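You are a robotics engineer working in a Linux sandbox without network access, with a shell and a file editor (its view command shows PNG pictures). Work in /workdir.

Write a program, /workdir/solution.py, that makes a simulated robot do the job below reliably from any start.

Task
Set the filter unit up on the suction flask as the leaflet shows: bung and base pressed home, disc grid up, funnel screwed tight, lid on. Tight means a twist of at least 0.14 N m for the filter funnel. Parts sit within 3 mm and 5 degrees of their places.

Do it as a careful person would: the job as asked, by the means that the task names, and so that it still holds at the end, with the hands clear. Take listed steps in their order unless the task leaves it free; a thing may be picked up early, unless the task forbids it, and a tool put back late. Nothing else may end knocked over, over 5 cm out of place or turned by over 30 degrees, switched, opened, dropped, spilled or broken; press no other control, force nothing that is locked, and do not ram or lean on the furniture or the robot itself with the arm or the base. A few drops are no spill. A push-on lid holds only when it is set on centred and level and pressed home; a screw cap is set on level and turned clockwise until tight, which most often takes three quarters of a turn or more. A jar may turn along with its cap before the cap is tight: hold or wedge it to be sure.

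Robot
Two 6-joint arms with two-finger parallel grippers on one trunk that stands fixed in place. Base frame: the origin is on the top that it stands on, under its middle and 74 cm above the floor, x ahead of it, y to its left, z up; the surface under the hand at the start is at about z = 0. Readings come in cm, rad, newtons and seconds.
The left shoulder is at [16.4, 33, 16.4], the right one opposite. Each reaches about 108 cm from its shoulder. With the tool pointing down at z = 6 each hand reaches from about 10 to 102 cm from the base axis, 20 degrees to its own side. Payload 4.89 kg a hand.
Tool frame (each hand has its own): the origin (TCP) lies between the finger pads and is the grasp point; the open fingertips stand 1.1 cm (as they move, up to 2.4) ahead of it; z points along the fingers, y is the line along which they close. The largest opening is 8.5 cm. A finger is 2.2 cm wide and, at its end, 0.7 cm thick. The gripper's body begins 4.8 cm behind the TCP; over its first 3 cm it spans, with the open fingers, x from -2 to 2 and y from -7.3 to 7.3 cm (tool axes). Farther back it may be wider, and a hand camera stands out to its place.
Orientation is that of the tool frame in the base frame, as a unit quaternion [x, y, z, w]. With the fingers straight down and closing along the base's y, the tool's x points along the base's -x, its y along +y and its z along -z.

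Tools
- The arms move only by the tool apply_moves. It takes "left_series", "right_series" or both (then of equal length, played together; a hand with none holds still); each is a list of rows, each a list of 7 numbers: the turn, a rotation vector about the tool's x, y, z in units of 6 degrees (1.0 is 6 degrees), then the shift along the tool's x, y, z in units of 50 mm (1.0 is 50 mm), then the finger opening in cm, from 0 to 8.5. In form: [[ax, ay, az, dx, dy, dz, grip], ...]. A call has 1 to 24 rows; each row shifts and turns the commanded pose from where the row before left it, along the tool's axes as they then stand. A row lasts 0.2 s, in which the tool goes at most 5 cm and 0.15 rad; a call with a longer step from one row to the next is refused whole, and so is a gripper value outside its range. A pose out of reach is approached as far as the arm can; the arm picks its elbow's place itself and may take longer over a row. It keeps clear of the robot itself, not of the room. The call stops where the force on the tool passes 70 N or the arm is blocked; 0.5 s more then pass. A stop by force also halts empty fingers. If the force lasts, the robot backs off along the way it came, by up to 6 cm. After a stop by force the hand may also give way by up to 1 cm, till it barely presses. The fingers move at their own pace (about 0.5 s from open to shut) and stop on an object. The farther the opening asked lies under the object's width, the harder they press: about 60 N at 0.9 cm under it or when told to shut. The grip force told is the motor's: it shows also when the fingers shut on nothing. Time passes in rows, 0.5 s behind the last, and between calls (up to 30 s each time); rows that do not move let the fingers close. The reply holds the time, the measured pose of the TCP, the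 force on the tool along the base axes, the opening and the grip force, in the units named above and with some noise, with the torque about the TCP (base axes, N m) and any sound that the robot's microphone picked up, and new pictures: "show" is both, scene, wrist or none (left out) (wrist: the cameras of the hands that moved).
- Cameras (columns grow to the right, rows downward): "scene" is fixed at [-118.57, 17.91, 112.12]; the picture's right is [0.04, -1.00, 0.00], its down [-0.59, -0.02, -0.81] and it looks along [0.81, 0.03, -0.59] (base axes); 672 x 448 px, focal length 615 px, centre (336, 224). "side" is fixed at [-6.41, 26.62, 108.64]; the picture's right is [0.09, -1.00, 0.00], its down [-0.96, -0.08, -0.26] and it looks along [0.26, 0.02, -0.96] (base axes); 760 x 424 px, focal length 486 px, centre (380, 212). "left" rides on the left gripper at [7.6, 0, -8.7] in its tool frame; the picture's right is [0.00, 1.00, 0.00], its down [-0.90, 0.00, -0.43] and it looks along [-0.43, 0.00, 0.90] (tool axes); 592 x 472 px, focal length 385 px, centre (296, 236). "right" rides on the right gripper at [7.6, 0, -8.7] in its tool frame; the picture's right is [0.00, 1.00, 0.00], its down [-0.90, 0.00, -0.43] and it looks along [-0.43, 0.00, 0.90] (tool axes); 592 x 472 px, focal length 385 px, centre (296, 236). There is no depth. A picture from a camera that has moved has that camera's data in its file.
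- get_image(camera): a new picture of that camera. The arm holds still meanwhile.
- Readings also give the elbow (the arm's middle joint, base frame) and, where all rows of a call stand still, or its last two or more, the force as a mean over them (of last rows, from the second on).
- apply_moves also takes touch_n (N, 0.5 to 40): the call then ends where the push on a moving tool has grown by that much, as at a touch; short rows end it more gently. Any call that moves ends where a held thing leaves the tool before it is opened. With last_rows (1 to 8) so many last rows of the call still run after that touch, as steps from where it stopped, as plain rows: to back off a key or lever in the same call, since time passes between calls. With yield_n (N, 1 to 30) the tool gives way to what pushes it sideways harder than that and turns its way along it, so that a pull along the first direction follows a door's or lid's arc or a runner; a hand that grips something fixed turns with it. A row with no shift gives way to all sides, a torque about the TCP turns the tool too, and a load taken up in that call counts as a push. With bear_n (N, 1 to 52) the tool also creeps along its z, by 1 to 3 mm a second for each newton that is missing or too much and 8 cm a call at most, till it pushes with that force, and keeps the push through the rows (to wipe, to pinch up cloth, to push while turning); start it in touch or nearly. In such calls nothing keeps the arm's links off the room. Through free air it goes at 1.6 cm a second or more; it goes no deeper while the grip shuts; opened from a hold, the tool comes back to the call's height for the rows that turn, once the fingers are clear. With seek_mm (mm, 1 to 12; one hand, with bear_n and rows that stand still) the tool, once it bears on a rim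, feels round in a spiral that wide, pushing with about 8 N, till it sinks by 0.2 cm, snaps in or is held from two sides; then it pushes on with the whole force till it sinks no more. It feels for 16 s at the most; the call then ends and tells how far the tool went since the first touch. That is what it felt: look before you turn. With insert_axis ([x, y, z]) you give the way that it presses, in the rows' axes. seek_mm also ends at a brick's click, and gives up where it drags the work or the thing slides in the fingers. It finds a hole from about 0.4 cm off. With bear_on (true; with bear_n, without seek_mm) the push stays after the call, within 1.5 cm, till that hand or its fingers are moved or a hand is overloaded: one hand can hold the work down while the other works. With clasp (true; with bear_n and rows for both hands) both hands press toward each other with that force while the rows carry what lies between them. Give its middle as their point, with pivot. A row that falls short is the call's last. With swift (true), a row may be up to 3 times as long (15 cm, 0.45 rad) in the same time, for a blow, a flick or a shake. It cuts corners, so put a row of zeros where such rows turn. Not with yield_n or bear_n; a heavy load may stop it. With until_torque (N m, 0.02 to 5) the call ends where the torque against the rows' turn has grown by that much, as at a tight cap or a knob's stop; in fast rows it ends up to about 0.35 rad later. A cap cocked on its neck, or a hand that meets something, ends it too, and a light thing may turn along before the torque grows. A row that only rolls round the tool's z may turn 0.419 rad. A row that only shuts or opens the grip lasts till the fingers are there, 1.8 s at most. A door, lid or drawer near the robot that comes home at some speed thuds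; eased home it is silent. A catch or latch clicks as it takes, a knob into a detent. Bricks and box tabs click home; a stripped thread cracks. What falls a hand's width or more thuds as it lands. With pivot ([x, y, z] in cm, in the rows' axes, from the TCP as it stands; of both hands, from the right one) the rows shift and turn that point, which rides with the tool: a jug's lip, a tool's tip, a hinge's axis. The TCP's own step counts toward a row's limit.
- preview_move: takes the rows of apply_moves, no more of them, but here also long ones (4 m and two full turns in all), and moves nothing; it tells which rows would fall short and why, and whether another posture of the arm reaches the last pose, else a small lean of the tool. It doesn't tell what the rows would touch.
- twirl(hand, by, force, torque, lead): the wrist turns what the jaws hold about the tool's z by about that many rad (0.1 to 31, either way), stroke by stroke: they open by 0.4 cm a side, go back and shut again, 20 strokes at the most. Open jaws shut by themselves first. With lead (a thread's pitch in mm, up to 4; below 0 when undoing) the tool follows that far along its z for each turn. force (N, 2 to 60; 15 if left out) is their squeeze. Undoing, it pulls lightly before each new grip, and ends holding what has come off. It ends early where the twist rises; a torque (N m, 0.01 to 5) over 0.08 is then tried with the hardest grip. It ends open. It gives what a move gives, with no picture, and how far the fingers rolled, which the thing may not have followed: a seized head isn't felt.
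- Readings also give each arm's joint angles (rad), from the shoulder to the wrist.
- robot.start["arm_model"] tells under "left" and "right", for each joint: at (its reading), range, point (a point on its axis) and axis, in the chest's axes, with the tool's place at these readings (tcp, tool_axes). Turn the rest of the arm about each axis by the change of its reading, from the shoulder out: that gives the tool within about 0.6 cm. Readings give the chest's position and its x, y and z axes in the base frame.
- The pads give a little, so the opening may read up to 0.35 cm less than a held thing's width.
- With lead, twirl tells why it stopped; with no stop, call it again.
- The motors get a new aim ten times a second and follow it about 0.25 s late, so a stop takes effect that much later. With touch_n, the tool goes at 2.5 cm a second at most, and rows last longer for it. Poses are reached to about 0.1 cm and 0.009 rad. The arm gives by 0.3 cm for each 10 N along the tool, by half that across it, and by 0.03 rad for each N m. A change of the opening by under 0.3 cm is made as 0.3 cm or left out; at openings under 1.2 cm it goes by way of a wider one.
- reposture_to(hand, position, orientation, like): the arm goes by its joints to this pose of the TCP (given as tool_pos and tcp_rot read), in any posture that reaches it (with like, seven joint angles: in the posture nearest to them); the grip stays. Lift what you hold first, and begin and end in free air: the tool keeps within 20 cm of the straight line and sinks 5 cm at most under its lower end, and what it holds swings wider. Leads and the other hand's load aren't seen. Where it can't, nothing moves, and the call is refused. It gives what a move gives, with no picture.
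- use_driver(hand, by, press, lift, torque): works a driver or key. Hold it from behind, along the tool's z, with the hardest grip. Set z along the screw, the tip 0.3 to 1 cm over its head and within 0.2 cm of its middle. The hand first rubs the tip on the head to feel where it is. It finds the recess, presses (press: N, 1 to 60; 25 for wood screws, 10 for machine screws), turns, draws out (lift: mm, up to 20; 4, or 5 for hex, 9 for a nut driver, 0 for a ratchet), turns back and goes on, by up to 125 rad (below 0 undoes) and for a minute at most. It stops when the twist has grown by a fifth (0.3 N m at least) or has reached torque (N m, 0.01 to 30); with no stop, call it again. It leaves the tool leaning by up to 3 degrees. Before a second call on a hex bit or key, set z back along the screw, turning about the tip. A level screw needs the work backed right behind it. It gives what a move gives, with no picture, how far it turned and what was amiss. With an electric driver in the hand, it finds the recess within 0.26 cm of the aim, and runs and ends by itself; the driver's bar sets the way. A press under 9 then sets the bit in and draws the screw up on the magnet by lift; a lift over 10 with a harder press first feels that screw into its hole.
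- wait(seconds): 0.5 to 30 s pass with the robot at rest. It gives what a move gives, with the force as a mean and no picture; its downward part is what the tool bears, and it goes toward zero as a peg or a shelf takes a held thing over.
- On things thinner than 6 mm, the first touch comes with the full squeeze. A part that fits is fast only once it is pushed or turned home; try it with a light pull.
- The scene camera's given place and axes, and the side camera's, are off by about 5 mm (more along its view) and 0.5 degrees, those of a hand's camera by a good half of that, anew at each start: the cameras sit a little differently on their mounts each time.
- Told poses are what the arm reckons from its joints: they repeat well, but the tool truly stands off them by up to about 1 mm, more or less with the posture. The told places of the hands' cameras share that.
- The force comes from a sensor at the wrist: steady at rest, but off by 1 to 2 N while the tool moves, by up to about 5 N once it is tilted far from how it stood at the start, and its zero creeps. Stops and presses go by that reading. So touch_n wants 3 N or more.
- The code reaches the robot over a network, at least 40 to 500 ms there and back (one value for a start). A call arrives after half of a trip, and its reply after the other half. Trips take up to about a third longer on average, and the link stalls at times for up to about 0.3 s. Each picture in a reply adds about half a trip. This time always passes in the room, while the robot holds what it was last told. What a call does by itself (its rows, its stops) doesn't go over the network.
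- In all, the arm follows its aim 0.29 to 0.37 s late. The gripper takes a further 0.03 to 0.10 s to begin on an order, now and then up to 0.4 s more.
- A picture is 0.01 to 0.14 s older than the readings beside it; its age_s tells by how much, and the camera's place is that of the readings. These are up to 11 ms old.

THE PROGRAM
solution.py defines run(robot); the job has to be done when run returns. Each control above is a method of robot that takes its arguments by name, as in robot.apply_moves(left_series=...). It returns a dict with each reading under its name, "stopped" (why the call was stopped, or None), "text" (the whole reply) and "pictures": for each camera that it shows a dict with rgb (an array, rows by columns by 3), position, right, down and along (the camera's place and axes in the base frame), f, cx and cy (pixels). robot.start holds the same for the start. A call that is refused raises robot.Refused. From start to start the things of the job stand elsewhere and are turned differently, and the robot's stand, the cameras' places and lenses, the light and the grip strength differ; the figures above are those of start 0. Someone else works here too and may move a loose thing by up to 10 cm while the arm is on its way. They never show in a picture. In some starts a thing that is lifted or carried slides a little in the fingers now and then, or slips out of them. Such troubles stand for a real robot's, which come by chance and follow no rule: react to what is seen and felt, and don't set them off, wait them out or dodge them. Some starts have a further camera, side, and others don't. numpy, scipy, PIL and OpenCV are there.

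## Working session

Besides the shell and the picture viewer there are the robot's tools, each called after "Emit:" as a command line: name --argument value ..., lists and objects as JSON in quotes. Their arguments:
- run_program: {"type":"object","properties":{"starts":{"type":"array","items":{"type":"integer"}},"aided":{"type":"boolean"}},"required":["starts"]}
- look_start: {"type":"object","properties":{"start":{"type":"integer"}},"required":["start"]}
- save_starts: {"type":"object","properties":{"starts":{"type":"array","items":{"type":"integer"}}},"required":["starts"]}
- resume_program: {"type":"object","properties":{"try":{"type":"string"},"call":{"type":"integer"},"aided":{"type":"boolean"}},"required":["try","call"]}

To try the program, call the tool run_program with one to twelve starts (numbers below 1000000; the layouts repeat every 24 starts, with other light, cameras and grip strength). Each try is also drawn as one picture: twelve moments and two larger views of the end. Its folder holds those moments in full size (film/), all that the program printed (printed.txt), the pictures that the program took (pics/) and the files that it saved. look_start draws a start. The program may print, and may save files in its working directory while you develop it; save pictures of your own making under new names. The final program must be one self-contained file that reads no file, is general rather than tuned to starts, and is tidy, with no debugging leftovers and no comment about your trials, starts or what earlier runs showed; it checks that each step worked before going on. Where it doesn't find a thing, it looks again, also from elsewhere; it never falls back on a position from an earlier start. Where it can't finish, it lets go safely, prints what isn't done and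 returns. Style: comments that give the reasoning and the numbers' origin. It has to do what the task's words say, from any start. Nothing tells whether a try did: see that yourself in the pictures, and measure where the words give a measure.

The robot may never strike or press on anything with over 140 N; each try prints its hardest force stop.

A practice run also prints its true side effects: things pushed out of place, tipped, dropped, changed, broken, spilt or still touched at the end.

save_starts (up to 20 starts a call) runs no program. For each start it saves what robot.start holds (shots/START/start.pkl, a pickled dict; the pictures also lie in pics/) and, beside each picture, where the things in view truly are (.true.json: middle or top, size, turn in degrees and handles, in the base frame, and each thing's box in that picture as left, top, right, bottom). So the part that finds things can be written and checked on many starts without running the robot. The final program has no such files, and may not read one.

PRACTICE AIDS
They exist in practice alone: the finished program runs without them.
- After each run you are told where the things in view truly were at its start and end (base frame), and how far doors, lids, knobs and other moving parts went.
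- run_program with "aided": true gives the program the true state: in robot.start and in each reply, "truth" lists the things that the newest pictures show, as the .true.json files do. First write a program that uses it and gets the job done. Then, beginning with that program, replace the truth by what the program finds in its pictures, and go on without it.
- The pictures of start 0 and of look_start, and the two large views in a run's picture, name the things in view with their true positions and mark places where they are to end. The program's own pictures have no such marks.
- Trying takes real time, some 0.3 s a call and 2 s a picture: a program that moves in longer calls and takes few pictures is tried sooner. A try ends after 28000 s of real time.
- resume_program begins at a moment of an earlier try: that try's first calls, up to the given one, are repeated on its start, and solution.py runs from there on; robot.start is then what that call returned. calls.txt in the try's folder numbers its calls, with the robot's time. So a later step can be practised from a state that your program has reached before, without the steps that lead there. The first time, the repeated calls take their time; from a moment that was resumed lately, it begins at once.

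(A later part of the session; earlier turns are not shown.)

```bash
cd /workdir; cat src/90_job.py
```

```text
# ---------------------------------------------------------------------------
# The job.
# ---------------------------------------------------------------------------

SQUEEZE = 0.7       # the opening asked lies this far under a part's width: 35 to 50 N
PRESS = 50.0        # N: push fits take up to 45
TIGHT = 0.22        # N m: the 0.14 asked for, with a margin for the sensor's noise
THREAD = 3 * np.pi  # the funnel's thread takes a turn and a half


class Groping:
    """Where to try next for a seat that is narrower than the eye is sure.

    It is likeliest at the aim, more in doubt along the line of sight than
    across it, and unlikely wherever a try has met the rim.
    """

    OFFSETS = np.dstack([*np.mgrid[-0.6:0.6:49j, -0.6:0.6:49j], np.zeros((49, 49))])

    def __init__(self, sight, slack):
        self.slack = slack
        self.chance = (1 + (norm(self.OFFSETS) ** 2 - 0.5 * (self.OFFSETS @ sight) ** 2) / 0.2 ** 2) ** -2.5

    def best(self):
        return self.OFFSETS.reshape(-1, 3)[np.argmax(ndimage.gaussian_filter(self.chance, 2))]

    def missed(self, offset):
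        self.chance *= 1 - 0.9 * np.exp(-(norm(self.OFFSETS - offset) / self.slack) ** 4)


class Job:
    def __init__(self, robot):
        self.place = Workplace(robot)
        self.rig = self.place.rig
        self.troubles = (Setback, robot.Refused)
        self.failures = []      # tool poses at which something went wrong
        self.out_of_reach = set()
        self.engaged = {}       # for a hand whose fingers are at a part: the hold
        self.screwed = 0.0      # how far the funnel was turned since it was set on

    # Finding a part

    def find(self, hand, part, near):
        """Looks closely at a resting part. Gives the view, or None if it or another has moved."""
        place = self.place
        view = place.look_at(hand, apply(place.poses[part], 0.7 * part.height * Z), 26.0, near)
        others = [other for other, pose in place.poses.items() if other not in (part, *place.stack) and not place.load
                  and norm(pose[:3, 3] - view.eye) < 40 and place.in_sight(view, other.middle(pose))]
        moved = [other for other in (part, *others) if not place.confirm(other, [view], 0.4)]
        for other in moved:
            place.lose(other)
        for other in moved:
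            if not place.spot(other, [view], place.last_seen[other], 14):
                self.locate(other)
        return None if moved else view

    def locate(self, part):
        """Finds a lost part: on the stack if it was lost over that, and else on the bench."""
        place = self.place
        if (part not in place.stack and place.last_seen[part][2] > 10
                and norm(flat(place.last_seen[part] - place.last_seen[FLASK])) < 12):
            place.note(part, shift(flat(place.last_seen[FLASK]) + SEATS[part].loose * Z))
            if self.inspect(part, self.look_at_seat(part)):
                return
        place.search(part)

    def planner(self, part):
        place = self.place
        if FLASK not in place.poses:
            self.locate(FLASK)
        if part not in place.poses and not place.load:
            self.locate(part)
        return Planner(place, part, self.failures)

    # Taking it

    def approach(self, part):
        """Brings a hand before the part, open and lined up with it."""
        place = self.place
        for _ in range(4):
            planner = self.planner(part)
            ways = planner.grasps()
            if not ways:
                self.bring_in_reach(part)
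                raise Setback("no hand can take it where it lies")
            hand = ways[0].hand
            place.park(OTHER[hand], planner.work)
            if self.find(hand, part, ways[0].joints):
                way = self.go_to([way for way in ways if way.hand == hand])
                if place.confirm(part, [place.look(hand)], 0.2):
                    return way
        raise Setback("it is not where it was seen")

    def go_to(self, ways):
        """Travels to the beginning of one of the ways, all of one hand, and gives that one."""
        hand = ways[0].hand
        if hand not in self.place.load:
            ways = [way for way in ways if way.hold.width == ways[0].hold.width]
            self.rig.set_grip(hand, ways[0].hold.width + PLAY)
        return ways[self.place.travel(hand, [way.joints for way in ways])]

    def grip(self, way, part):
        """From the stand-off straight in, and shut."""
        rig, hand, goal = self.rig, way.hand, self.place.poses[part] @ way.tool
        rig.straight(hand, goal @ shift(-STAND_OFF * Z))
        self.engaged[hand] = way.hold
        # The second, short stage makes good what the joints lag in the first.
        blocked = any(rig.feel(hand, apply(goal, -short * Z) - rig.pose(hand)[:3, 3], 0.3, 1.5 * TOUCH)
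                      for short in (0.6, 0.0))
        if not blocked:
            rig.set_grip(hand, way.hold.width - SQUEEZE)
        if blocked or not self.grips(hand, way.hold):
            self.failures.append(goal)
            raise Setback("the fingers did not get hold of it")

    def grips(self, hand, hold):
        """The pads give by up to 0.35 cm; empty fingers reach the opening that was asked."""
        return -0.55 < self.rig.opening(hand) - hold.width < 0.3

    def let_go(self, hand):
        self.rig.set_grip(hand, self.engaged.pop(hand).width + PLAY)
        self.place.load.pop(hand, None)
        clear = self.rig.pose(hand) @ shift(-STAND_OFF * Z)
        try:
            self.rig.straight(hand, clear, 1.0)
        except Slipped:     # the robot also tells so when fingertips come off what they have pressed on
            self.rig.straight(hand, clear, 1.0)

    def pick_up(self, part):
        place, rig = self.place, self.rig
        way = self.approach(part)
        self.grip(way, part)
        pose = place.poses.pop(part)
        place.load[way.hand] = part, way.hold
        place.mapped_without[part] = place.bench.stations
        place.handled.add(part)
        self.out_of_reach.discard(part)
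        rig.snaps, self.screwed = 0, 0.0
        rig.move_by(way.hand, lift_of(part, pose) * Z)

    def hindrance(self, part):
        """A loose part that lies close by one that could not be taken, or None."""
        place = self.place
        return next((other for other in place.poses if other not in (*place.stack, *self.out_of_reach)
                     and part in self.out_of_reach and norm(place.last_seen[other] - place.last_seen[part]) < 10), None)

    def shove(self, part):
        """Pushes a part that no hand can take out of its corner, if there is a way to."""
        place, rig, planner = self.place, self.rig, self.planner(part)
        for way, start, course in sorted(planner.shoves(), key=lambda shove: shove[0].cost)[:1]:
            place.park(OTHER[way.hand], planner.work)
            if self.find(way.hand, part, way.joints):
                self.go_to([way])
                self.engaged[way.hand] = way.hold
                self.failures.append(shift(start) @ way.tool)
                if not rig.feel(way.hand, start + way.tool[:3, 3] - rig.pose(way.hand)[:3, 3], 0.3, 1.5 * TOUCH):
                    rig.feel(way.hand, course, 0.3, 1.5 * TOUCH)
                    rig.move_by(way.hand, -unit(course))
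                    place.note(part, shift(course) @ place.poses[part])
                self.let_go(way.hand)

    def bring_in_reach(self, part):
        """For a part that no hand can take: sets the flask aside if that helps, and else pushes the part."""
        place, again = self.place, part in self.out_of_reach
        if again:
            place.mapped_without.pop(part, None)
            place.bench.trim()
        move = removal(self.planner(FLASK), part)
        if move:
            return self.set_aside(*move)
        if again:
            self.shove(part)
        self.out_of_reach.add(part)
        place.lose(part)        # a new search also maps its surroundings afresh, which may be all it takes

    def make_room(self):
        """Sets the flask a little aside, if it stands too close by a shoulder to be worked on."""
        planner = self.planner(FLASK)
        if crampedness(self.place, planner.work[0]) == np.inf:
            move = removal(planner)
            if not move:
                raise Setback("the flask stands where no hand can work on it")
            self.set_aside(*move)

    def set_aside(self, way, step):
        """Carries the flask, with whatever is on it, just over the bench."""
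        place, rig, hand = self.place, self.rig, way.hand
        place.park(OTHER[hand], [place.last_seen[FLASK]])
        if not (self.find(hand, FLASK, way.joints) and self.go_to([way])
                and place.confirm(FLASK, [place.look(hand)], 0.2)):
            raise Setback("the flask is not where it was seen")
        self.grip(way, FLASK)
        foot, start = place.poses[FLASK][:3, 3], rig.pose(hand)[:3, 3]
        try:
            rig.move_by(hand, lift_of(FLASK, place.poses[FLASK]) * Z)
            rig.move_by(hand, step)
            rig.feel(hand, -1.2 * Z, 0.1, TOUCH)
        finally:    # if it slips on the way, it has come as far as the hand
            for part, pose in list(place.poses.items()):
                if norm(flat(pose[:3, 3] - foot)) < 2:
                    place.note(part, shift(flat(rig.pose(hand)[:3, 3] - start)) @ pose)
        self.let_go(hand)

    def check_hold(self, hand):
        """Measures how the part sits in the fingers, and takes that for the hold. Gives the view."""
        place, view = self.place, self.rig.look(hand)
        part, hold = place.load[hand]
        # Flat pads leave it free to slide between them and to swing round the line they close along.
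        fit = refit(part.solid, view.tool @ inv(hold.tool), view.tool @ shift(hold.contact),
                    [0.1, 0.03, 0.1, 0.01, 0.02, 0.01], [0.5, 0.03, 0.5, 0.01, 0.15, 0.01], [view],
                    [(other.solid, place.poses[other]) for other in place.stack if other in place.poses])
        if not self.grips(hand, hold) or fit.support < 0.25:
            raise Setback("it does not sit in the fingers")
        hold = copy.copy(hold)
        hold.tool = inv(fit.pose) @ view.tool
        place.load[hand] = part, hold
        view.held = place.carried(hand, view.tool)
        return view

    def held_pose(self, hand):
        return self.rig.pose(hand) @ inv(self.place.load[hand][1].tool)

    # Setting it down

    def deliver(self, hand, part):
        """Sets the held part on its seat if this hold allows, and else where it can be taken anew."""
        for _ in range(3):
            planner = self.planner(part)
            planner.parked[OTHER[hand]] = self.rig.joints(OTHER[hand])
            self.check_hold(hand)
            hold = self.place.load[hand][1]
            ways = planner.seatings(hand, hold) if hold.cost is not None else []
            if not ways:
                return self.lay_down(hand, planner, planner.detours[1])
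            first = self.find(hand, SEATS[part].carrier, ways[0].joints)
            if first:
                self.go_to(ways)
                return self.set_on(hand, part, first)
            self.place.park(OTHER[hand], [self.place.last_seen[FLASK]])
        raise Setback("the flask is not where it was seen")

    def lay_down(self, hand, planner, layings=()):
        """Lays the held part on the bench: in the cheapest of the layings, or else wherever it can."""
        place = self.place
        part, hold = place.load[hand]
        layings = [*layings, *((99.0, rest, rest) for _, rest in planner.layings())]
        # More is left to the touch than was planned if the part has shifted in the fingers.
        options = sorted(((onward + way.cost + 20 * felt, way, rest)
                          for onward, released, rest in layings for felt in (0.2, 0.7)
                          for way in planner.releases(hand, hold, released, felt)[:1]), key=lambda option: option[0])
        rest = options[place.travel(hand, [way.joints for _, way, _ in options])][2]
        if not self.rig.feel(hand, -(HOVER + 1.2) * Z, 0.1, TOUCH):
            place.top[within(10, rest[:3, 3])] = 0
            raise Setback("there is no bench under it")
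        place.note(part, rest)
        self.let_go(hand)

    def seat_of(self, part):
        return flat(self.place.last_seen[FLASK]) + SEATS[part].rim * Z

    def line_up(self, hand, foot):
        """Brings the held part upright, with its foot at that point."""
        goal = frame(foot, Z, self.held_pose(hand)[:3, 0]) @ self.place.load[hand][1].tool
        self.rig.straight(hand, goal, 0.7)

    def lift_to(self, hand, height):
        self.rig.move_by(hand, (height - self.held_pose(hand)[2, 3]) * Z)

    def take_aim(self, hand, part, earlier):
        """Measures the held part and its seat in one picture, where the camera's errors cancel."""
        view = self.check_hold(hand)
        if not all(self.place.confirm(SEATS[part].carrier, views, 0.12) for views in ([view], [*earlier, view])):
            raise Setback("the flask is not where it was seen")
        return view

    def set_on(self, hand, part, view):
        """Lines the part up by eye, and lets it down till it is felt to have gone in."""
        rig, seat = self.rig, SEATS[part]
        self.check_hold(hand)
        for gap in (1.6, 0.9):
            self.line_up(hand, self.seat_of(part) + gap * Z)
            view = self.take_aim(hand, part, [view])
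        groping = Groping(unit(self.seat_of(part) - view.eye), seat.slack)
        lowest = seat.home - 0.4 - 0.07 * seat.push     # the arm gives by up to 0.5 mm a newton
        # Fingertips that reach far down the part land on the rim before it is in very deep.
        tips = apply(self.place.load[hand][1].tool, fingertip(rig.opening(hand)) * Z)[2]
        entered = np.clip(seat.rim - tips + 0.07, seat.entered, seat.rim - 0.11)
        # Sliding round on the rim would rock the light flask, so the part is lifted for each try.
        for attempt in range(1, 25):
            # The joints lag by about 1 mm in the way they last went: the aim is set on the way down.
            for gap in (0.7, 0.5, 0.3):
                self.line_up(hand, self.seat_of(part) + groping.best() + gap * Z)
            # An edge that merely catches on the rim gets past it at a second or third touch.
            for _ in range(3):
                touched = rig.feel(hand, (lowest - self.held_pose(hand)[2, 3]) * Z, 0.1, seat.push)
                if self.held_pose(hand)[2, 3] < entered:
                    self.check_hold(hand)       # the hand also goes deep if the part slides up in it
                    break
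            if not touched:
                break
            if self.held_pose(hand)[2, 3] < entered:
                self.place.note(part, self.held_pose(hand))
                return self.let_go(hand)
            groping.missed(flat(self.held_pose(hand)[:3, 3] - self.seat_of(part)))
            self.lift_to(hand, seat.rim + 0.9)
            if attempt % 4 == 0:
                self.take_aim(hand, part, [])       # the tries may have nudged the flask
        self.failures.append(rig.pose(hand))
        raise Setback("it did not go into its seat")

    # Making it fast

    def over(self, part, holds):
        """The ways from above to a part on the stack: by the first hold that has any, and the better hand."""
        planner = self.planner(part)
        pose = shift(self.place.poses[part][:3, 3])
        for hold in holds:
            ways = max((planner.ways(hand, hold, pose, HOVER, False) for hand in HANDS),
                       key=lambda ways: len(ways) - 3 * ways[0].cost if ways else -99)
            if ways:
                self.place.park(OTHER[ways[0].hand], planner.work)
                return ways
        self.make_room()
        raise Setback("no hand gets at it from above")

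    def press_home(self, part):
        place, rig, seat = self.place, self.rig, SEATS[part]
        # The fingertips bear on the bung beside its hole, and on the floor of the base's recess.
        # Close by its own shoulder the hand has to lean.
        face = {BUNG: 2.7, BASE: 7.8}[part]
        way = self.go_to(self.over(part, [Hold(1.2 - PLAY, face, 0.0, 0.4, lean * DEG)
                                          for lean in (0, -10, 10, -20, 20)]))
        hand = way.hand
        self.expect_seated(part, [place.look(hand)])
        rig.straight(hand, shift(apply(place.poses[part], face * Z) + (1.2 - face) * Z) @ way.tool, 1.0)
        self.engaged[hand] = way.hold
        if not rig.feel(hand, -2.2 * Z, 0.1, TOUCH):
            raise Setback("it is not under the fingers")
        down = (-Z @ rig.pose(hand)[:3, :3]).tolist()
        # It goes home by a mere millimetre, so the snap is the surer sign.
        for force in (PRESS, PRESS + 2):
            rig.rest(hand, 6, bear_n=force / 2, insert_axis=down)     # built up in one go, the push overshoots
            rig.rest(hand, 10, bear_n=force, insert_axis=down)
            rig.rest(hand, 6, bear_n=3.0, insert_axis=down)
            if rig.snaps:
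                break
        tips = apply(rig.pose(hand), np.outer([-0.7, 0.7], X) + fingertip(rig.opening(hand)) * Z)
        proud = tips[:, 2].min() - face - seat.home
        self.let_go(hand)
        if proud > (0.3 if rig.snaps else 0.15):
            raise Setback(f"it still stands {10 * proud:.0f} mm proud")

    def screw_tight(self, part):
        """Turns the funnel clockwise, stroke by stroke, till it has twice withstood the twist."""
        place, rig = self.place, self.rig
        ways = sorted(self.over(part, [TWIST]), key=lambda way: way.joints[5])
        # The longest run of neighbouring ways is the arc through which the hand can roll.
        breaks = np.flatnonzero(np.diff([way.joints[5] for way in ways]) > 0.3) + 1
        arc = [ways[k] for k in max(np.split(np.arange(len(ways)), breaks), key=len)]
        hand, sweep = arc[0].hand, arc[-1].joints[5] - arc[0].joints[5]
        if sweep < 0.5:
            raise Setback("no hand has room to turn it")
        way = self.go_to([arc[0] if hand == "right" else arc[-1]])
        self.expect_seated(part, [place.look(hand)])
        place.note(part, shift(flat(apply(place.poses[part], 6 * Z)) + SEATS[part].loose * Z))
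        self.grip(way, part)
        rows, withstood, most = int(sweep / (18 * DEG)) + 1, False, self.screwed + 2 * THREAD
        while self.screwed < most:
            # Pushing down wedges the stack against the bench; harder, once that is found to turn along.
            roll, push = rig.joints(hand)[5], 25.0 if self.screwed < THREAD + 2 else PRESS
            stopped = rig.send(hand, [np.eye(4)] * 3 + [turn(sweep / rows * Z)] * rows,
                               bear_n=push, until_torque=TIGHT)
            stroke = abs(rig.joints(hand)[5] - roll)
            self.screwed += stroke
            rig.rest(hand, 6, bear_n=1.0)
            if "torque" not in stopped if stopped else stroke < sweep / 3:
                raise Setback(stopped or "the hand cannot turn there")
            if stopped and withstood and stroke < 1.2:
                return self.let_go(hand)
            withstood = bool(stopped)
            rig.set_grip(hand, way.hold.width + PLAY)
            rig.send(hand, [turn(-stroke / rows * Z)] * rows + [np.eye(4)])
            rig.set_grip(hand, way.hold.width - SQUEEZE)
        raise Setback("it does not come tight")

    # Checking

    def look_at_seat(self, part):
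        return self.place.look_closely(self.seat_of(part), 22.0)

    def inspect(self, part, views):
        """Measures how a part sits on the stack. Tells whether it shows there at all."""
        place, before = self.place, self.place.poses[part]
        # One view alone tells little of the height. The part may have sunk in since it was let go.
        sunk = 0.1 if len(views) == 1 else 0.3
        guesses = [before, shift(flat(part.middle(before)) + SEATS[part].loose * Z)]
        fit = max((refit(part.solid, guess, shift(part.middle(guess)), [0.15, 0.15, sunk / 2, 0.03, 0.03, 0],
                         [0.6, 0.6, sunk, 0.1, 0.1, 0], views, place.neighbours(part)) for guess in guesses),
                  key=lambda fit: fit.support)
        if merit(part, fit) < 0.8 * CONVINCING[part]:
            place.lose(part)
            return False
        place.note(part, fit.pose)
        return True

    def seated(self, part):
        pose, seat = self.place.poses.get(part), SEATS[part]
        return (pose is not None and angle(pose[:3, 2], Z) < 4 * DEG
                and norm(flat(pose[:3, 3] - self.seat_of(part))) < 1.0
                and seat.home - 1 < pose[2, 3] < seat.entered + 0.1)

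    def expect_seated(self, part, views):
        if not (self.inspect(part, views) and self.seated(part)):
            if not self.place.confirm(SEATS[part].carrier, views, 0.4):
                self.place.lose(FLASK)
            raise Setback("it does not sit upright in its seat")

    # The whole

    def mount(self, part):
        place = self.place
        if place.top is None:
            place.look_round()
        for _ in range(10):
            if place.load:
                (hand, (held, _)), = place.load.items()
                if held is part:
                    self.deliver(hand, part)
                else:
                    self.check_hold(hand)
                    self.lay_down(hand, self.planner(held))
            elif part not in place.poses:
                self.planner(part)
            elif not self.seated(part):
                if part is not LID:
                    self.make_room()
                self.pick_up(self.hindrance(part) or part)
        if not self.seated(part):
            raise Setback("it did not get to its seat")
        if part in (BUNG, BASE):
            self.press_home(part)
        elif part is FUNNEL:
            self.screw_tight(part)
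        else:
            self.expect_seated(part, self.look_at_seat(part))
        place.stack.append(part)
        place.note(part, place.poses[part])

    def recover(self):
        """After a setback: gets the hands free of the work, and notes what has left the fingers."""
        place, rig = self.place, self.rig
        for hand in list(self.engaged):
            rig.rest(hand, 3)
            if hand not in place.load:
                self.let_go(hand)
                continue
            (part, hold), pose = place.load[hand], self.held_pose(hand)
            place.last_seen[part] = part.middle(pose)
            offset = pose[:3, 3] - self.seat_of(part)
            at_seat = norm(flat(offset)) < 3 and offset[2] < HOVER - 0.5
            if self.grips(hand, hold):
                if at_seat:
                    self.lift_to(hand, SEATS[part].rim + HOVER)
            elif at_seat or part.middle(pose)[2] < 8:
                self.let_go(hand)
            else:
                del place.load[hand], self.engaged[hand]

    def persevere(self, part):
        """Tells whether the part could be mounted, in a few goes."""
        self.failures.clear()
        patience = 12
        while patience > 0:
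            try:
                self.recover()
                self.mount(part)
                return True
            except self.troubles as trouble:
                print(f"Trouble with the {part.name}: {trouble}.")
                self.place.berth += 2.0 * isinstance(trouble, Blocked)
                patience -= 5 if isinstance(trouble, Missing) else 1
        return False

    def withdraw(self):
        """Puts down whatever is still held, and takes both hands clear."""
        place = self.place
        with contextlib.suppress(*self.troubles):
            self.recover()
            for hand, (part, _) in list(place.load.items()):
                self.lay_down(hand, Planner(place, part, self.failures))
        for hand in HANDS:
            with contextlib.suppress(*self.troubles):
                if hand in place.load:
                    self.rig.feel(hand, -self.rig.pose(hand)[2, 3] * Z, 0.2, TOUCH)
                    self.let_go(hand)
                place.park(hand, [place.last_seen.get(FLASK, np.zeros(3))])

    def run(self):
        done = list(itertools.takewhile(self.persevere, SEATS))
        self.withdraw()
        if len(done) < len(SEATS):
            print("Not done:", ", ".join(part.name for part in SEATS if part not in done))
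        else:
            print("The filter unit is set up.")


def run(robot):
    Job(robot).run()
```

```bash
cd /workdir; cat src/80_place.py
```

```text
# ---------------------------------------------------------------------------
# What is known of the workplace, and getting about in it.
# ---------------------------------------------------------------------------

# The merit from which a fit counts as the part. Glass and amber plastic show few of their edges.
CONVINCING = {FLASK: 0.2, BUNG: 0.45, BASE: 0.42, DISC: 0.6, FUNNEL: 0.33, LID: 0.55}


class Workplace:
    def __init__(self, robot):
        self.rig = Rig(robot)
        self.bench = BenchMap()
        self.poses = {}         # of the parts that rest somewhere, as far as they are known
        self.last_seen = {}     # for each part, a point near which to look for it
        self.mapped_without = {}    # for a part that was taken up, how far the map had got by then
        self.handled = set()    # the parts that have been taken up
        self.stack = [FLASK]    # what has been put together
        self.load = {}          # for a hand that holds something: the part and the hold
        self.top = None         # the cells where there surely is bench
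        # Those where other things stood at first, and those that were seen to be without any.
        self.cluttered = self.bare = np.zeros(GRID_SIZE[:2], bool)
        self.berth = 2.5        # the room that a travelling arm leaves, where it can
        self.dead_ends = {hand: [] for hand in HANDS}       # postures to which no way was found
        self.bench.clear(self.rig.balls(ARM_BALLS))
        self.bench.update()

    # Moving about

    def shape(self, part):
        """The cylinders of a part where it rests. The flask may turn, so its barb may point any way."""
        barb = apply(self.poses[part], BARB_HEIGHT * Z)
        return (part.cylinders(self.poses[part])
                + [cylinder(barb - 0.5 * Z, barb + 0.5 * Z, BARB_REACH)] * (part is FLASK))

    def obstacles(self, without=None):
        # Fingers that take the flask by its neck also lie against the bung, but keep off the barb.
        found = [c for part in self.poses for c in self.shape(part)
                 if part is not without and (part, without) != (BUNG, FLASK)]
        if without is FLASK:
            found.append(self.shape(FLASK)[-1])
        if FLASK not in self.poses and self.bench.flask_found:
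            # It is gone from its place, by 10 cm at most.
            middle = flat(self.last_seen[FLASK])
            top = home_height(self.stack[-1]) + self.stack[-1].height
            found.append(cylinder(middle - 50 * Z, middle + top * Z, 10 + FLASK.radius))
        return found

    def space(self, hand):
        load = ()
        if hand in self.load:
            part, hold = self.load[hand]
            load = balls_along(part.cylinders(inv(hold.tool)))
        return Space(hand, self.rig.joints(OTHER[hand]), self.obstacles(), self.bench.field,
                     self.rig.bumps[hand], self.rig.opening(hand), load)

    def swing(self, hand):
        """How far the first joint can turn either way. Its housing is low, and has no way round anything."""
        now, space, ends = self.rig.joints(hand), self.space(hand), []
        for way in (-0.05, 0.05):
            postures = now + np.outer(np.arange(100), [way, 0, 0, 0, 0, 0])
            room = space.gaps(postures)[1][:, HOUSING]
            ends.append(postures[np.minimum.accumulate(room) > min(0.0, room[0]) - 0.2][-1, 0])
        return ends

    def reach(self, hand, goal):
        """Goes to a posture, if there is a way."""
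        corners = find_route(self.space(hand), self.rig.joints(hand), goal, self.berth)
        for corner in corners[1:]:      # it comes to rest at each, so that none is cut
            self.rig.go(hand, corner)
        return bool(corners)

    def travel(self, hand, goals):
        """Goes to the first of a few postures to which there is a way, and tells which."""
        for k, goal in enumerate(itertools.islice(goals, 4)):
            if self.reach(hand, goal):
                return k
            self.dead_ends[hand].append(goal)
        raise Setback(f"the {hand} arm has no free way")

    def remoteness(self, hand, joints, near):
        """How far a posture is from another, in cm; much more where a way to one like it was sought in vain."""
        return norm((joints - near) * LEVER) + 300 * sum(norm((joints - goal) * LEVER) < 50
                                                         for goal in self.dead_ends[hand])

    def parking(self, hand, points):
        """A posture that takes up little room, as far from some points as the upper arm is free to go."""
        now = self.rig.joints(hand)
        space = Space(hand, lookout(-1.0, 0.0), self.obstacles(), self.bench.field, self.rig.bumps[hand], WIDE_OPEN)
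        above = np.vstack([flat(point) + np.outer([5, 20, 40, 60], Z) for point in points])

        def worth(joints):
            distances = distance_to_cylinders(above, arm_cylinders(hand, joints))
            return np.minimum(distances, 30).mean() - 2 * abs(joints[0] - now[0]) - 2 * abs(joints[1])

        return max(leeway(space, now, 1.0), key=worth, default=now)

    def park(self, hand, points):
        """Takes an arm out of the way as far as it can. The other one may have to make way for that."""
        if not self.retreat(hand, points) and self.retreat(OTHER[hand], [shoulder_of(hand)]):
            self.retreat(hand, points)

    def retreat(self, hand, points):
        goal = self.parking(hand, points)
        return norm(goal - self.rig.joints(hand)) < 0.05 or self.reach(hand, goal)

    # Looking

    def look(self, hand):
        view = self.rig.look(hand)
        view.held = self.carried(hand, view.tool)
        return view

    def carried(self, hand, tool):
        return [(part.bulk, tool @ inv(hold.tool)) for holder, (part, hold) in self.load.items()
                if holder == hand]

    def in_sight(self, view, point):
        """Whether a view shows a part at that point, with nothing before it."""
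        around = point + ring(2.8, 0, 8)
        before = view.held + [(part.bulk, pose) for part, pose in self.poses.items()
                              if norm(flat(part.middle(pose) - point)) > 4]
        return (view.shows(around).all() and not view.hidden(around, before).any()
                and not screened(around, view.eye, self.bench.heights).any())

    def viewpoints(self, hand, point, distance, near, earlier):
        """Postures that show a point, unlike the earlier views; those closest to near first."""
        attitudes = [frame(point, np.sin(lean) * heading(bearing) - np.cos(lean) * Z, heading(bearing + roll))
                     for bearing in circle(12) for lean in (0.2, 0.55, 0.9) for roll in circle(4)]
        attitudes.append(tool_poses(hand, near)[0] @ CAMERA)
        attitudes[-1][:3, 3] = point
        # The point is to lie above the picture's middle, away from the fingers, or else beside a load.
        sights = [[0, 0.15, -1]] + ([[0.45, 0.2, -1], [-0.45, 0.2, -1]] if hand in self.load else [])
        cameras = np.array([attitude @ shift(distance * unit(np.array(sight)))
                            for attitude in attitudes for sight in sights])
        joints, room = self.space(hand).rate((cameras @ inv(CAMERA))[:, None], self.swing(hand))
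        trial = copy.copy(self.rig.latest[hand])
        for k in sorted(np.flatnonzero(room > 0.2), key=lambda k: self.remoteness(hand, joints[k, 0], near)):
            trial.pose, trial.balls = cameras[k], self.rig.balls(**{hand: joints[k, 0]})
            trial.held = self.carried(hand, cameras[k] @ inv(CAMERA))
            if self.in_sight(trial, point) and all(angle(view.eye - point, trial.eye - point) > 0.7
                                                   for view in earlier):
                yield joints[k, 0]

    def look_at(self, hand, point, distance, near=None, earlier=()):
        near = self.rig.joints(hand) if near is None else near
        self.travel(hand, self.viewpoints(hand, point, distance, near, earlier))
        return self.look(hand)

    def look_closely(self, point, distance):
        """Two views of a point from different sides, or one where there is no more room."""
        for hand in sorted(HANDS, key=lambda hand: norm(self.rig.pose(hand)[:3, 3] - point)):
            views = []
            with contextlib.suppress(Setback):
                for _ in range(2):
                    views.append(self.look_at(hand, point, distance, earlier=views))
            if views:
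                return views
        raise Setback("no camera gets a close look")

    def neighbours(self, part):
        """The other parts that are near enough to hide some of it. Glass hides nothing."""
        return [(other.solid, pose) for other, pose in self.poses.items() if other not in (part, FLASK)
                and norm(flat(other.middle(pose) - part.middle(self.poses[part]))) < 12]

    def note(self, part, pose):
        """Records a part's pose. What has been put together moves as one."""
        self.poses[part], self.last_seen[part] = pose, part.middle(pose)
        for other in self.stack if part in self.stack else ():
            self.poses[other] = shift(flat(part.middle(pose)) + home_height(other) * Z)
            self.last_seen[other] = other.middle(self.poses[other])

    def supposing(self, spot, stack):
        """The workplace as it would be with that stack at that spot."""
        trial = copy.copy(self)
        trial.poses, trial.last_seen, trial.stack = dict(self.poses), dict(self.last_seen), stack
        trial.note(FLASK, shift(spot))
        return trial

    def lose(self, part):
        for lost in self.stack if part in self.stack else [part]:
            self.poses.pop(lost, None)

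    def ground(self, point, radius):
        """The cells near a point on which a part could lie within reach: not those under a leaflet."""
        reach = np.any([within(100, shoulder_of(hand)) for hand in HANDS], 0)
        return reach & within(radius, point) & (ndimage.grey_erosion(self.bench.measured(), 3) < 13)

    def newcomers(self, views, region, centre):
        """Where something unknown lies on bench that was bare at first; the nearest few."""
        free = distance_to_cylinders(PLACES + Z, self.obstacles() + FIXTURES) > 2
        spots = patches(region & free & self.bare & (roughness(views) > ROUGH))
        return sorted(spots, key=lambda spot: norm(spot - centre))[:4]

    def credit(self, part, point):
        """Other kits have things that look much like a dropped part, but those were there all along."""
        cell = cells(point[:2])
        return 1.0 + (part in self.handled) * (0.3 * self.bare[cell] - 0.3 * self.cluttered[cell])

    def candidates(self, part, views, centre, radius):
        """What looks at least a little like the part in the views, round a point; the likeliest first."""
        standing = home_height(part) if part in self.stack else None
        region = self.ground(centre, radius)
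        hints = self.newcomers(views, region, centre) if standing is None else []
        taken = [other.middle(pose) for other, pose in self.poses.items()
                 if other is not part and other not in self.stack]
        fits = []
        for fit in sightings(part, views, region, self.bench.measured(), standing, hints):
            middle = part.middle(fit.pose)
            fit.merit *= self.credit(part, middle)
            if fit.merit > 0.55 * CONVINCING[part] and all(norm(middle - other) > 3 for other in taken):
                fits.append(fit)
        return sorted(fits, key=lambda fit: (fit.merit < CONVINCING[part],
                                             0.003 * norm(part.middle(fit.pose) - centre) - fit.merit))

    def accept(self, part, fits):
        """Takes the first of some fits for the part, if it is convincing. Tells whether it is."""
        found = bool(fits) and fits[0].merit >= CONVINCING[part]
        if found:
            self.note(part, fits[0].pose)
            self.bench.flask_found |= part is FLASK
        if FLASK in self.poses:
            for known in self.poses:
                self.bench.forget(self.shape(known), self.mapped_without.get(known, 0))
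            self.bench.update()
        return found

    def spot(self, part, views, centre, radius):
        """Looks for a part in the views, round a point. Tells whether it shows."""
        return self.accept(part, self.candidates(part, views, centre, radius))

    def rise(self, hand):
        """Before anything has been seen, the one way that is sure to be free is up."""
        pan, lift, elbow, _, wrist, roll = self.rig.joints(hand)
        if UPPER_ARM * np.sin(lift) + FOREARM * np.sin(lift + elbow) + WRIST_LINK < 0 or wrist < 0:
            # Plans know no arm that reaches back over its shoulder, or that has its wrist flipped.
            self.rig.reposture(hand, lookout(pan, max(lift, -0.3), roll, LOOKOUT + 10))
        now = self.rig.joints(hand)
        for joints in np.linspace(now, lookout(*now[[0, 1, 5]]), 3)[1:]:
            self.rig.go(hand, joints)
            self.bench.look_through(self.rig.look(hand))

    def look_round(self):
        """Maps the bench and finds the parts."""
        rig = self.rig
        for hand in HANDS:
            self.rise(hand)
        for camera in rig.fixed_cameras:
            self.bench.look_through(rig.look(camera))
        self.bench.update()
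        scene = rig.latest["scene"]
        focus = scene.at_height(scene.centre, 8.0)      # this camera is aimed at the job
        self.last_seen = dict.fromkeys(PARTS, focus)
        wanted = 1.0 * within(40, focus) + within(60, focus)
        survey = Survey(rig, self.bench, self.space)
        # Once the flask is found, the arms may move more freely and see the rest.
        for stops in (6, 8):
            survey.cover(wanted, stops, focus)
            self.spot(FLASK, survey.views, focus, 75)
        survey.cover(0 * wanted, 8, focus)      # what is left in doubt round the shoulders
        for part in SEATS:
            self.spot(part, survey.views, focus, 75)
        self.top = self.between_things(focus)
        rough = roughness(survey.views)
        things = (rough > ROUGH) | (self.bench.measured() > 2)
        things &= distance_to_cylinders(PLACES + Z, self.obstacles() + FIXTURES) > 3
        self.cluttered = ndimage.grey_closing(things, 7)
        self.bare = (rough > 0) & ~self.cluttered

    def between_things(self, focus):
        """The bench is convex, so it lies under the hull of all that stands on it."""
        standing = (self.bench.measured() > 2) & within(60, focus)
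        for point in [np.zeros(3), *map(shoulder_of, HANDS), *self.last_seen.values()]:
            standing |= within(5, point)
        hull = cv2.convexHull(cv2.findNonZero(standing.astype(np.uint8)))
        return cv2.fillConvexPoly(np.zeros(GRID_SIZE[:2], np.uint8), hull, 1)

    def search(self, part):
        """Looks for a part from new places, farther and farther round where it was last seen."""
        centre = self.last_seen[part]
        survey, tried = Survey(self.rig, self.bench, self.space), []
        for hand in HANDS:
            self.park(hand, [centre])
            if hand not in self.load:
                self.rig.set_grip(hand, WIDE_OPEN)      # takes the fingers out of the picture's middle
        for radius, times, stops in ((22, 2, 3), (45, 3, 7), (100, 3, 14)):
            survey.cover(times * 1.0 * within(radius, centre), stops, centre)
            # Any one of the parts that have been put together tells where they all are.
            for sought in self.stack if part in self.stack else [part]:
                for fit in self.candidates(sought, survey.views, centre, radius + 5)[:3]:
                    if all(norm(fit.pose[:3, 3] - other) > 3 for other in tried):
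                        tried.append(fit.pose[:3, 3])
                        if self.follow_up(sought, fit):
                            return
        raise Missing(f"the {part.name} is nowhere to be seen")

    def follow_up(self, part, fit):
        """Takes a close look at what seemed like the part from afar. Tells whether it is there."""
        if part in self.stack and self.accept(part, [fit]):
            return True     # nothing else looks like that, and it stands in one way only
        point = part.middle(fit.pose)
        try:
            views = self.look_closely(point, 30.0)
        except (Blocked, Slipped):
            raise
        except Setback:
            return self.accept(part, [fit])
        return self.spot(part, views, point, 8)

    def confirm(self, part, views, off=0.4):
        """Refines the pose of a resting part. Tells whether it still is about where it was."""
        fit = fit_on_bench(part, self.poses[part], views, off, 0.15 * off, self.neighbours(part))
        if fit.count < 30 and any(view.held for view in views):
            return True     # it is hidden by what the hand carries, so the last sight of it stands
        # In the stack, the other parts cover much of its colour.
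        if (fit.support > 0.3 if part in self.stack
                else fit.merit * self.credit(part, fit.pose[:3, 3]) > 0.8 * CONVINCING[part]):
            self.note(part, fit.pose)
            return True
        return False


def home_height(part):
    return SEATS[part].home if part in SEATS else 0.0
```

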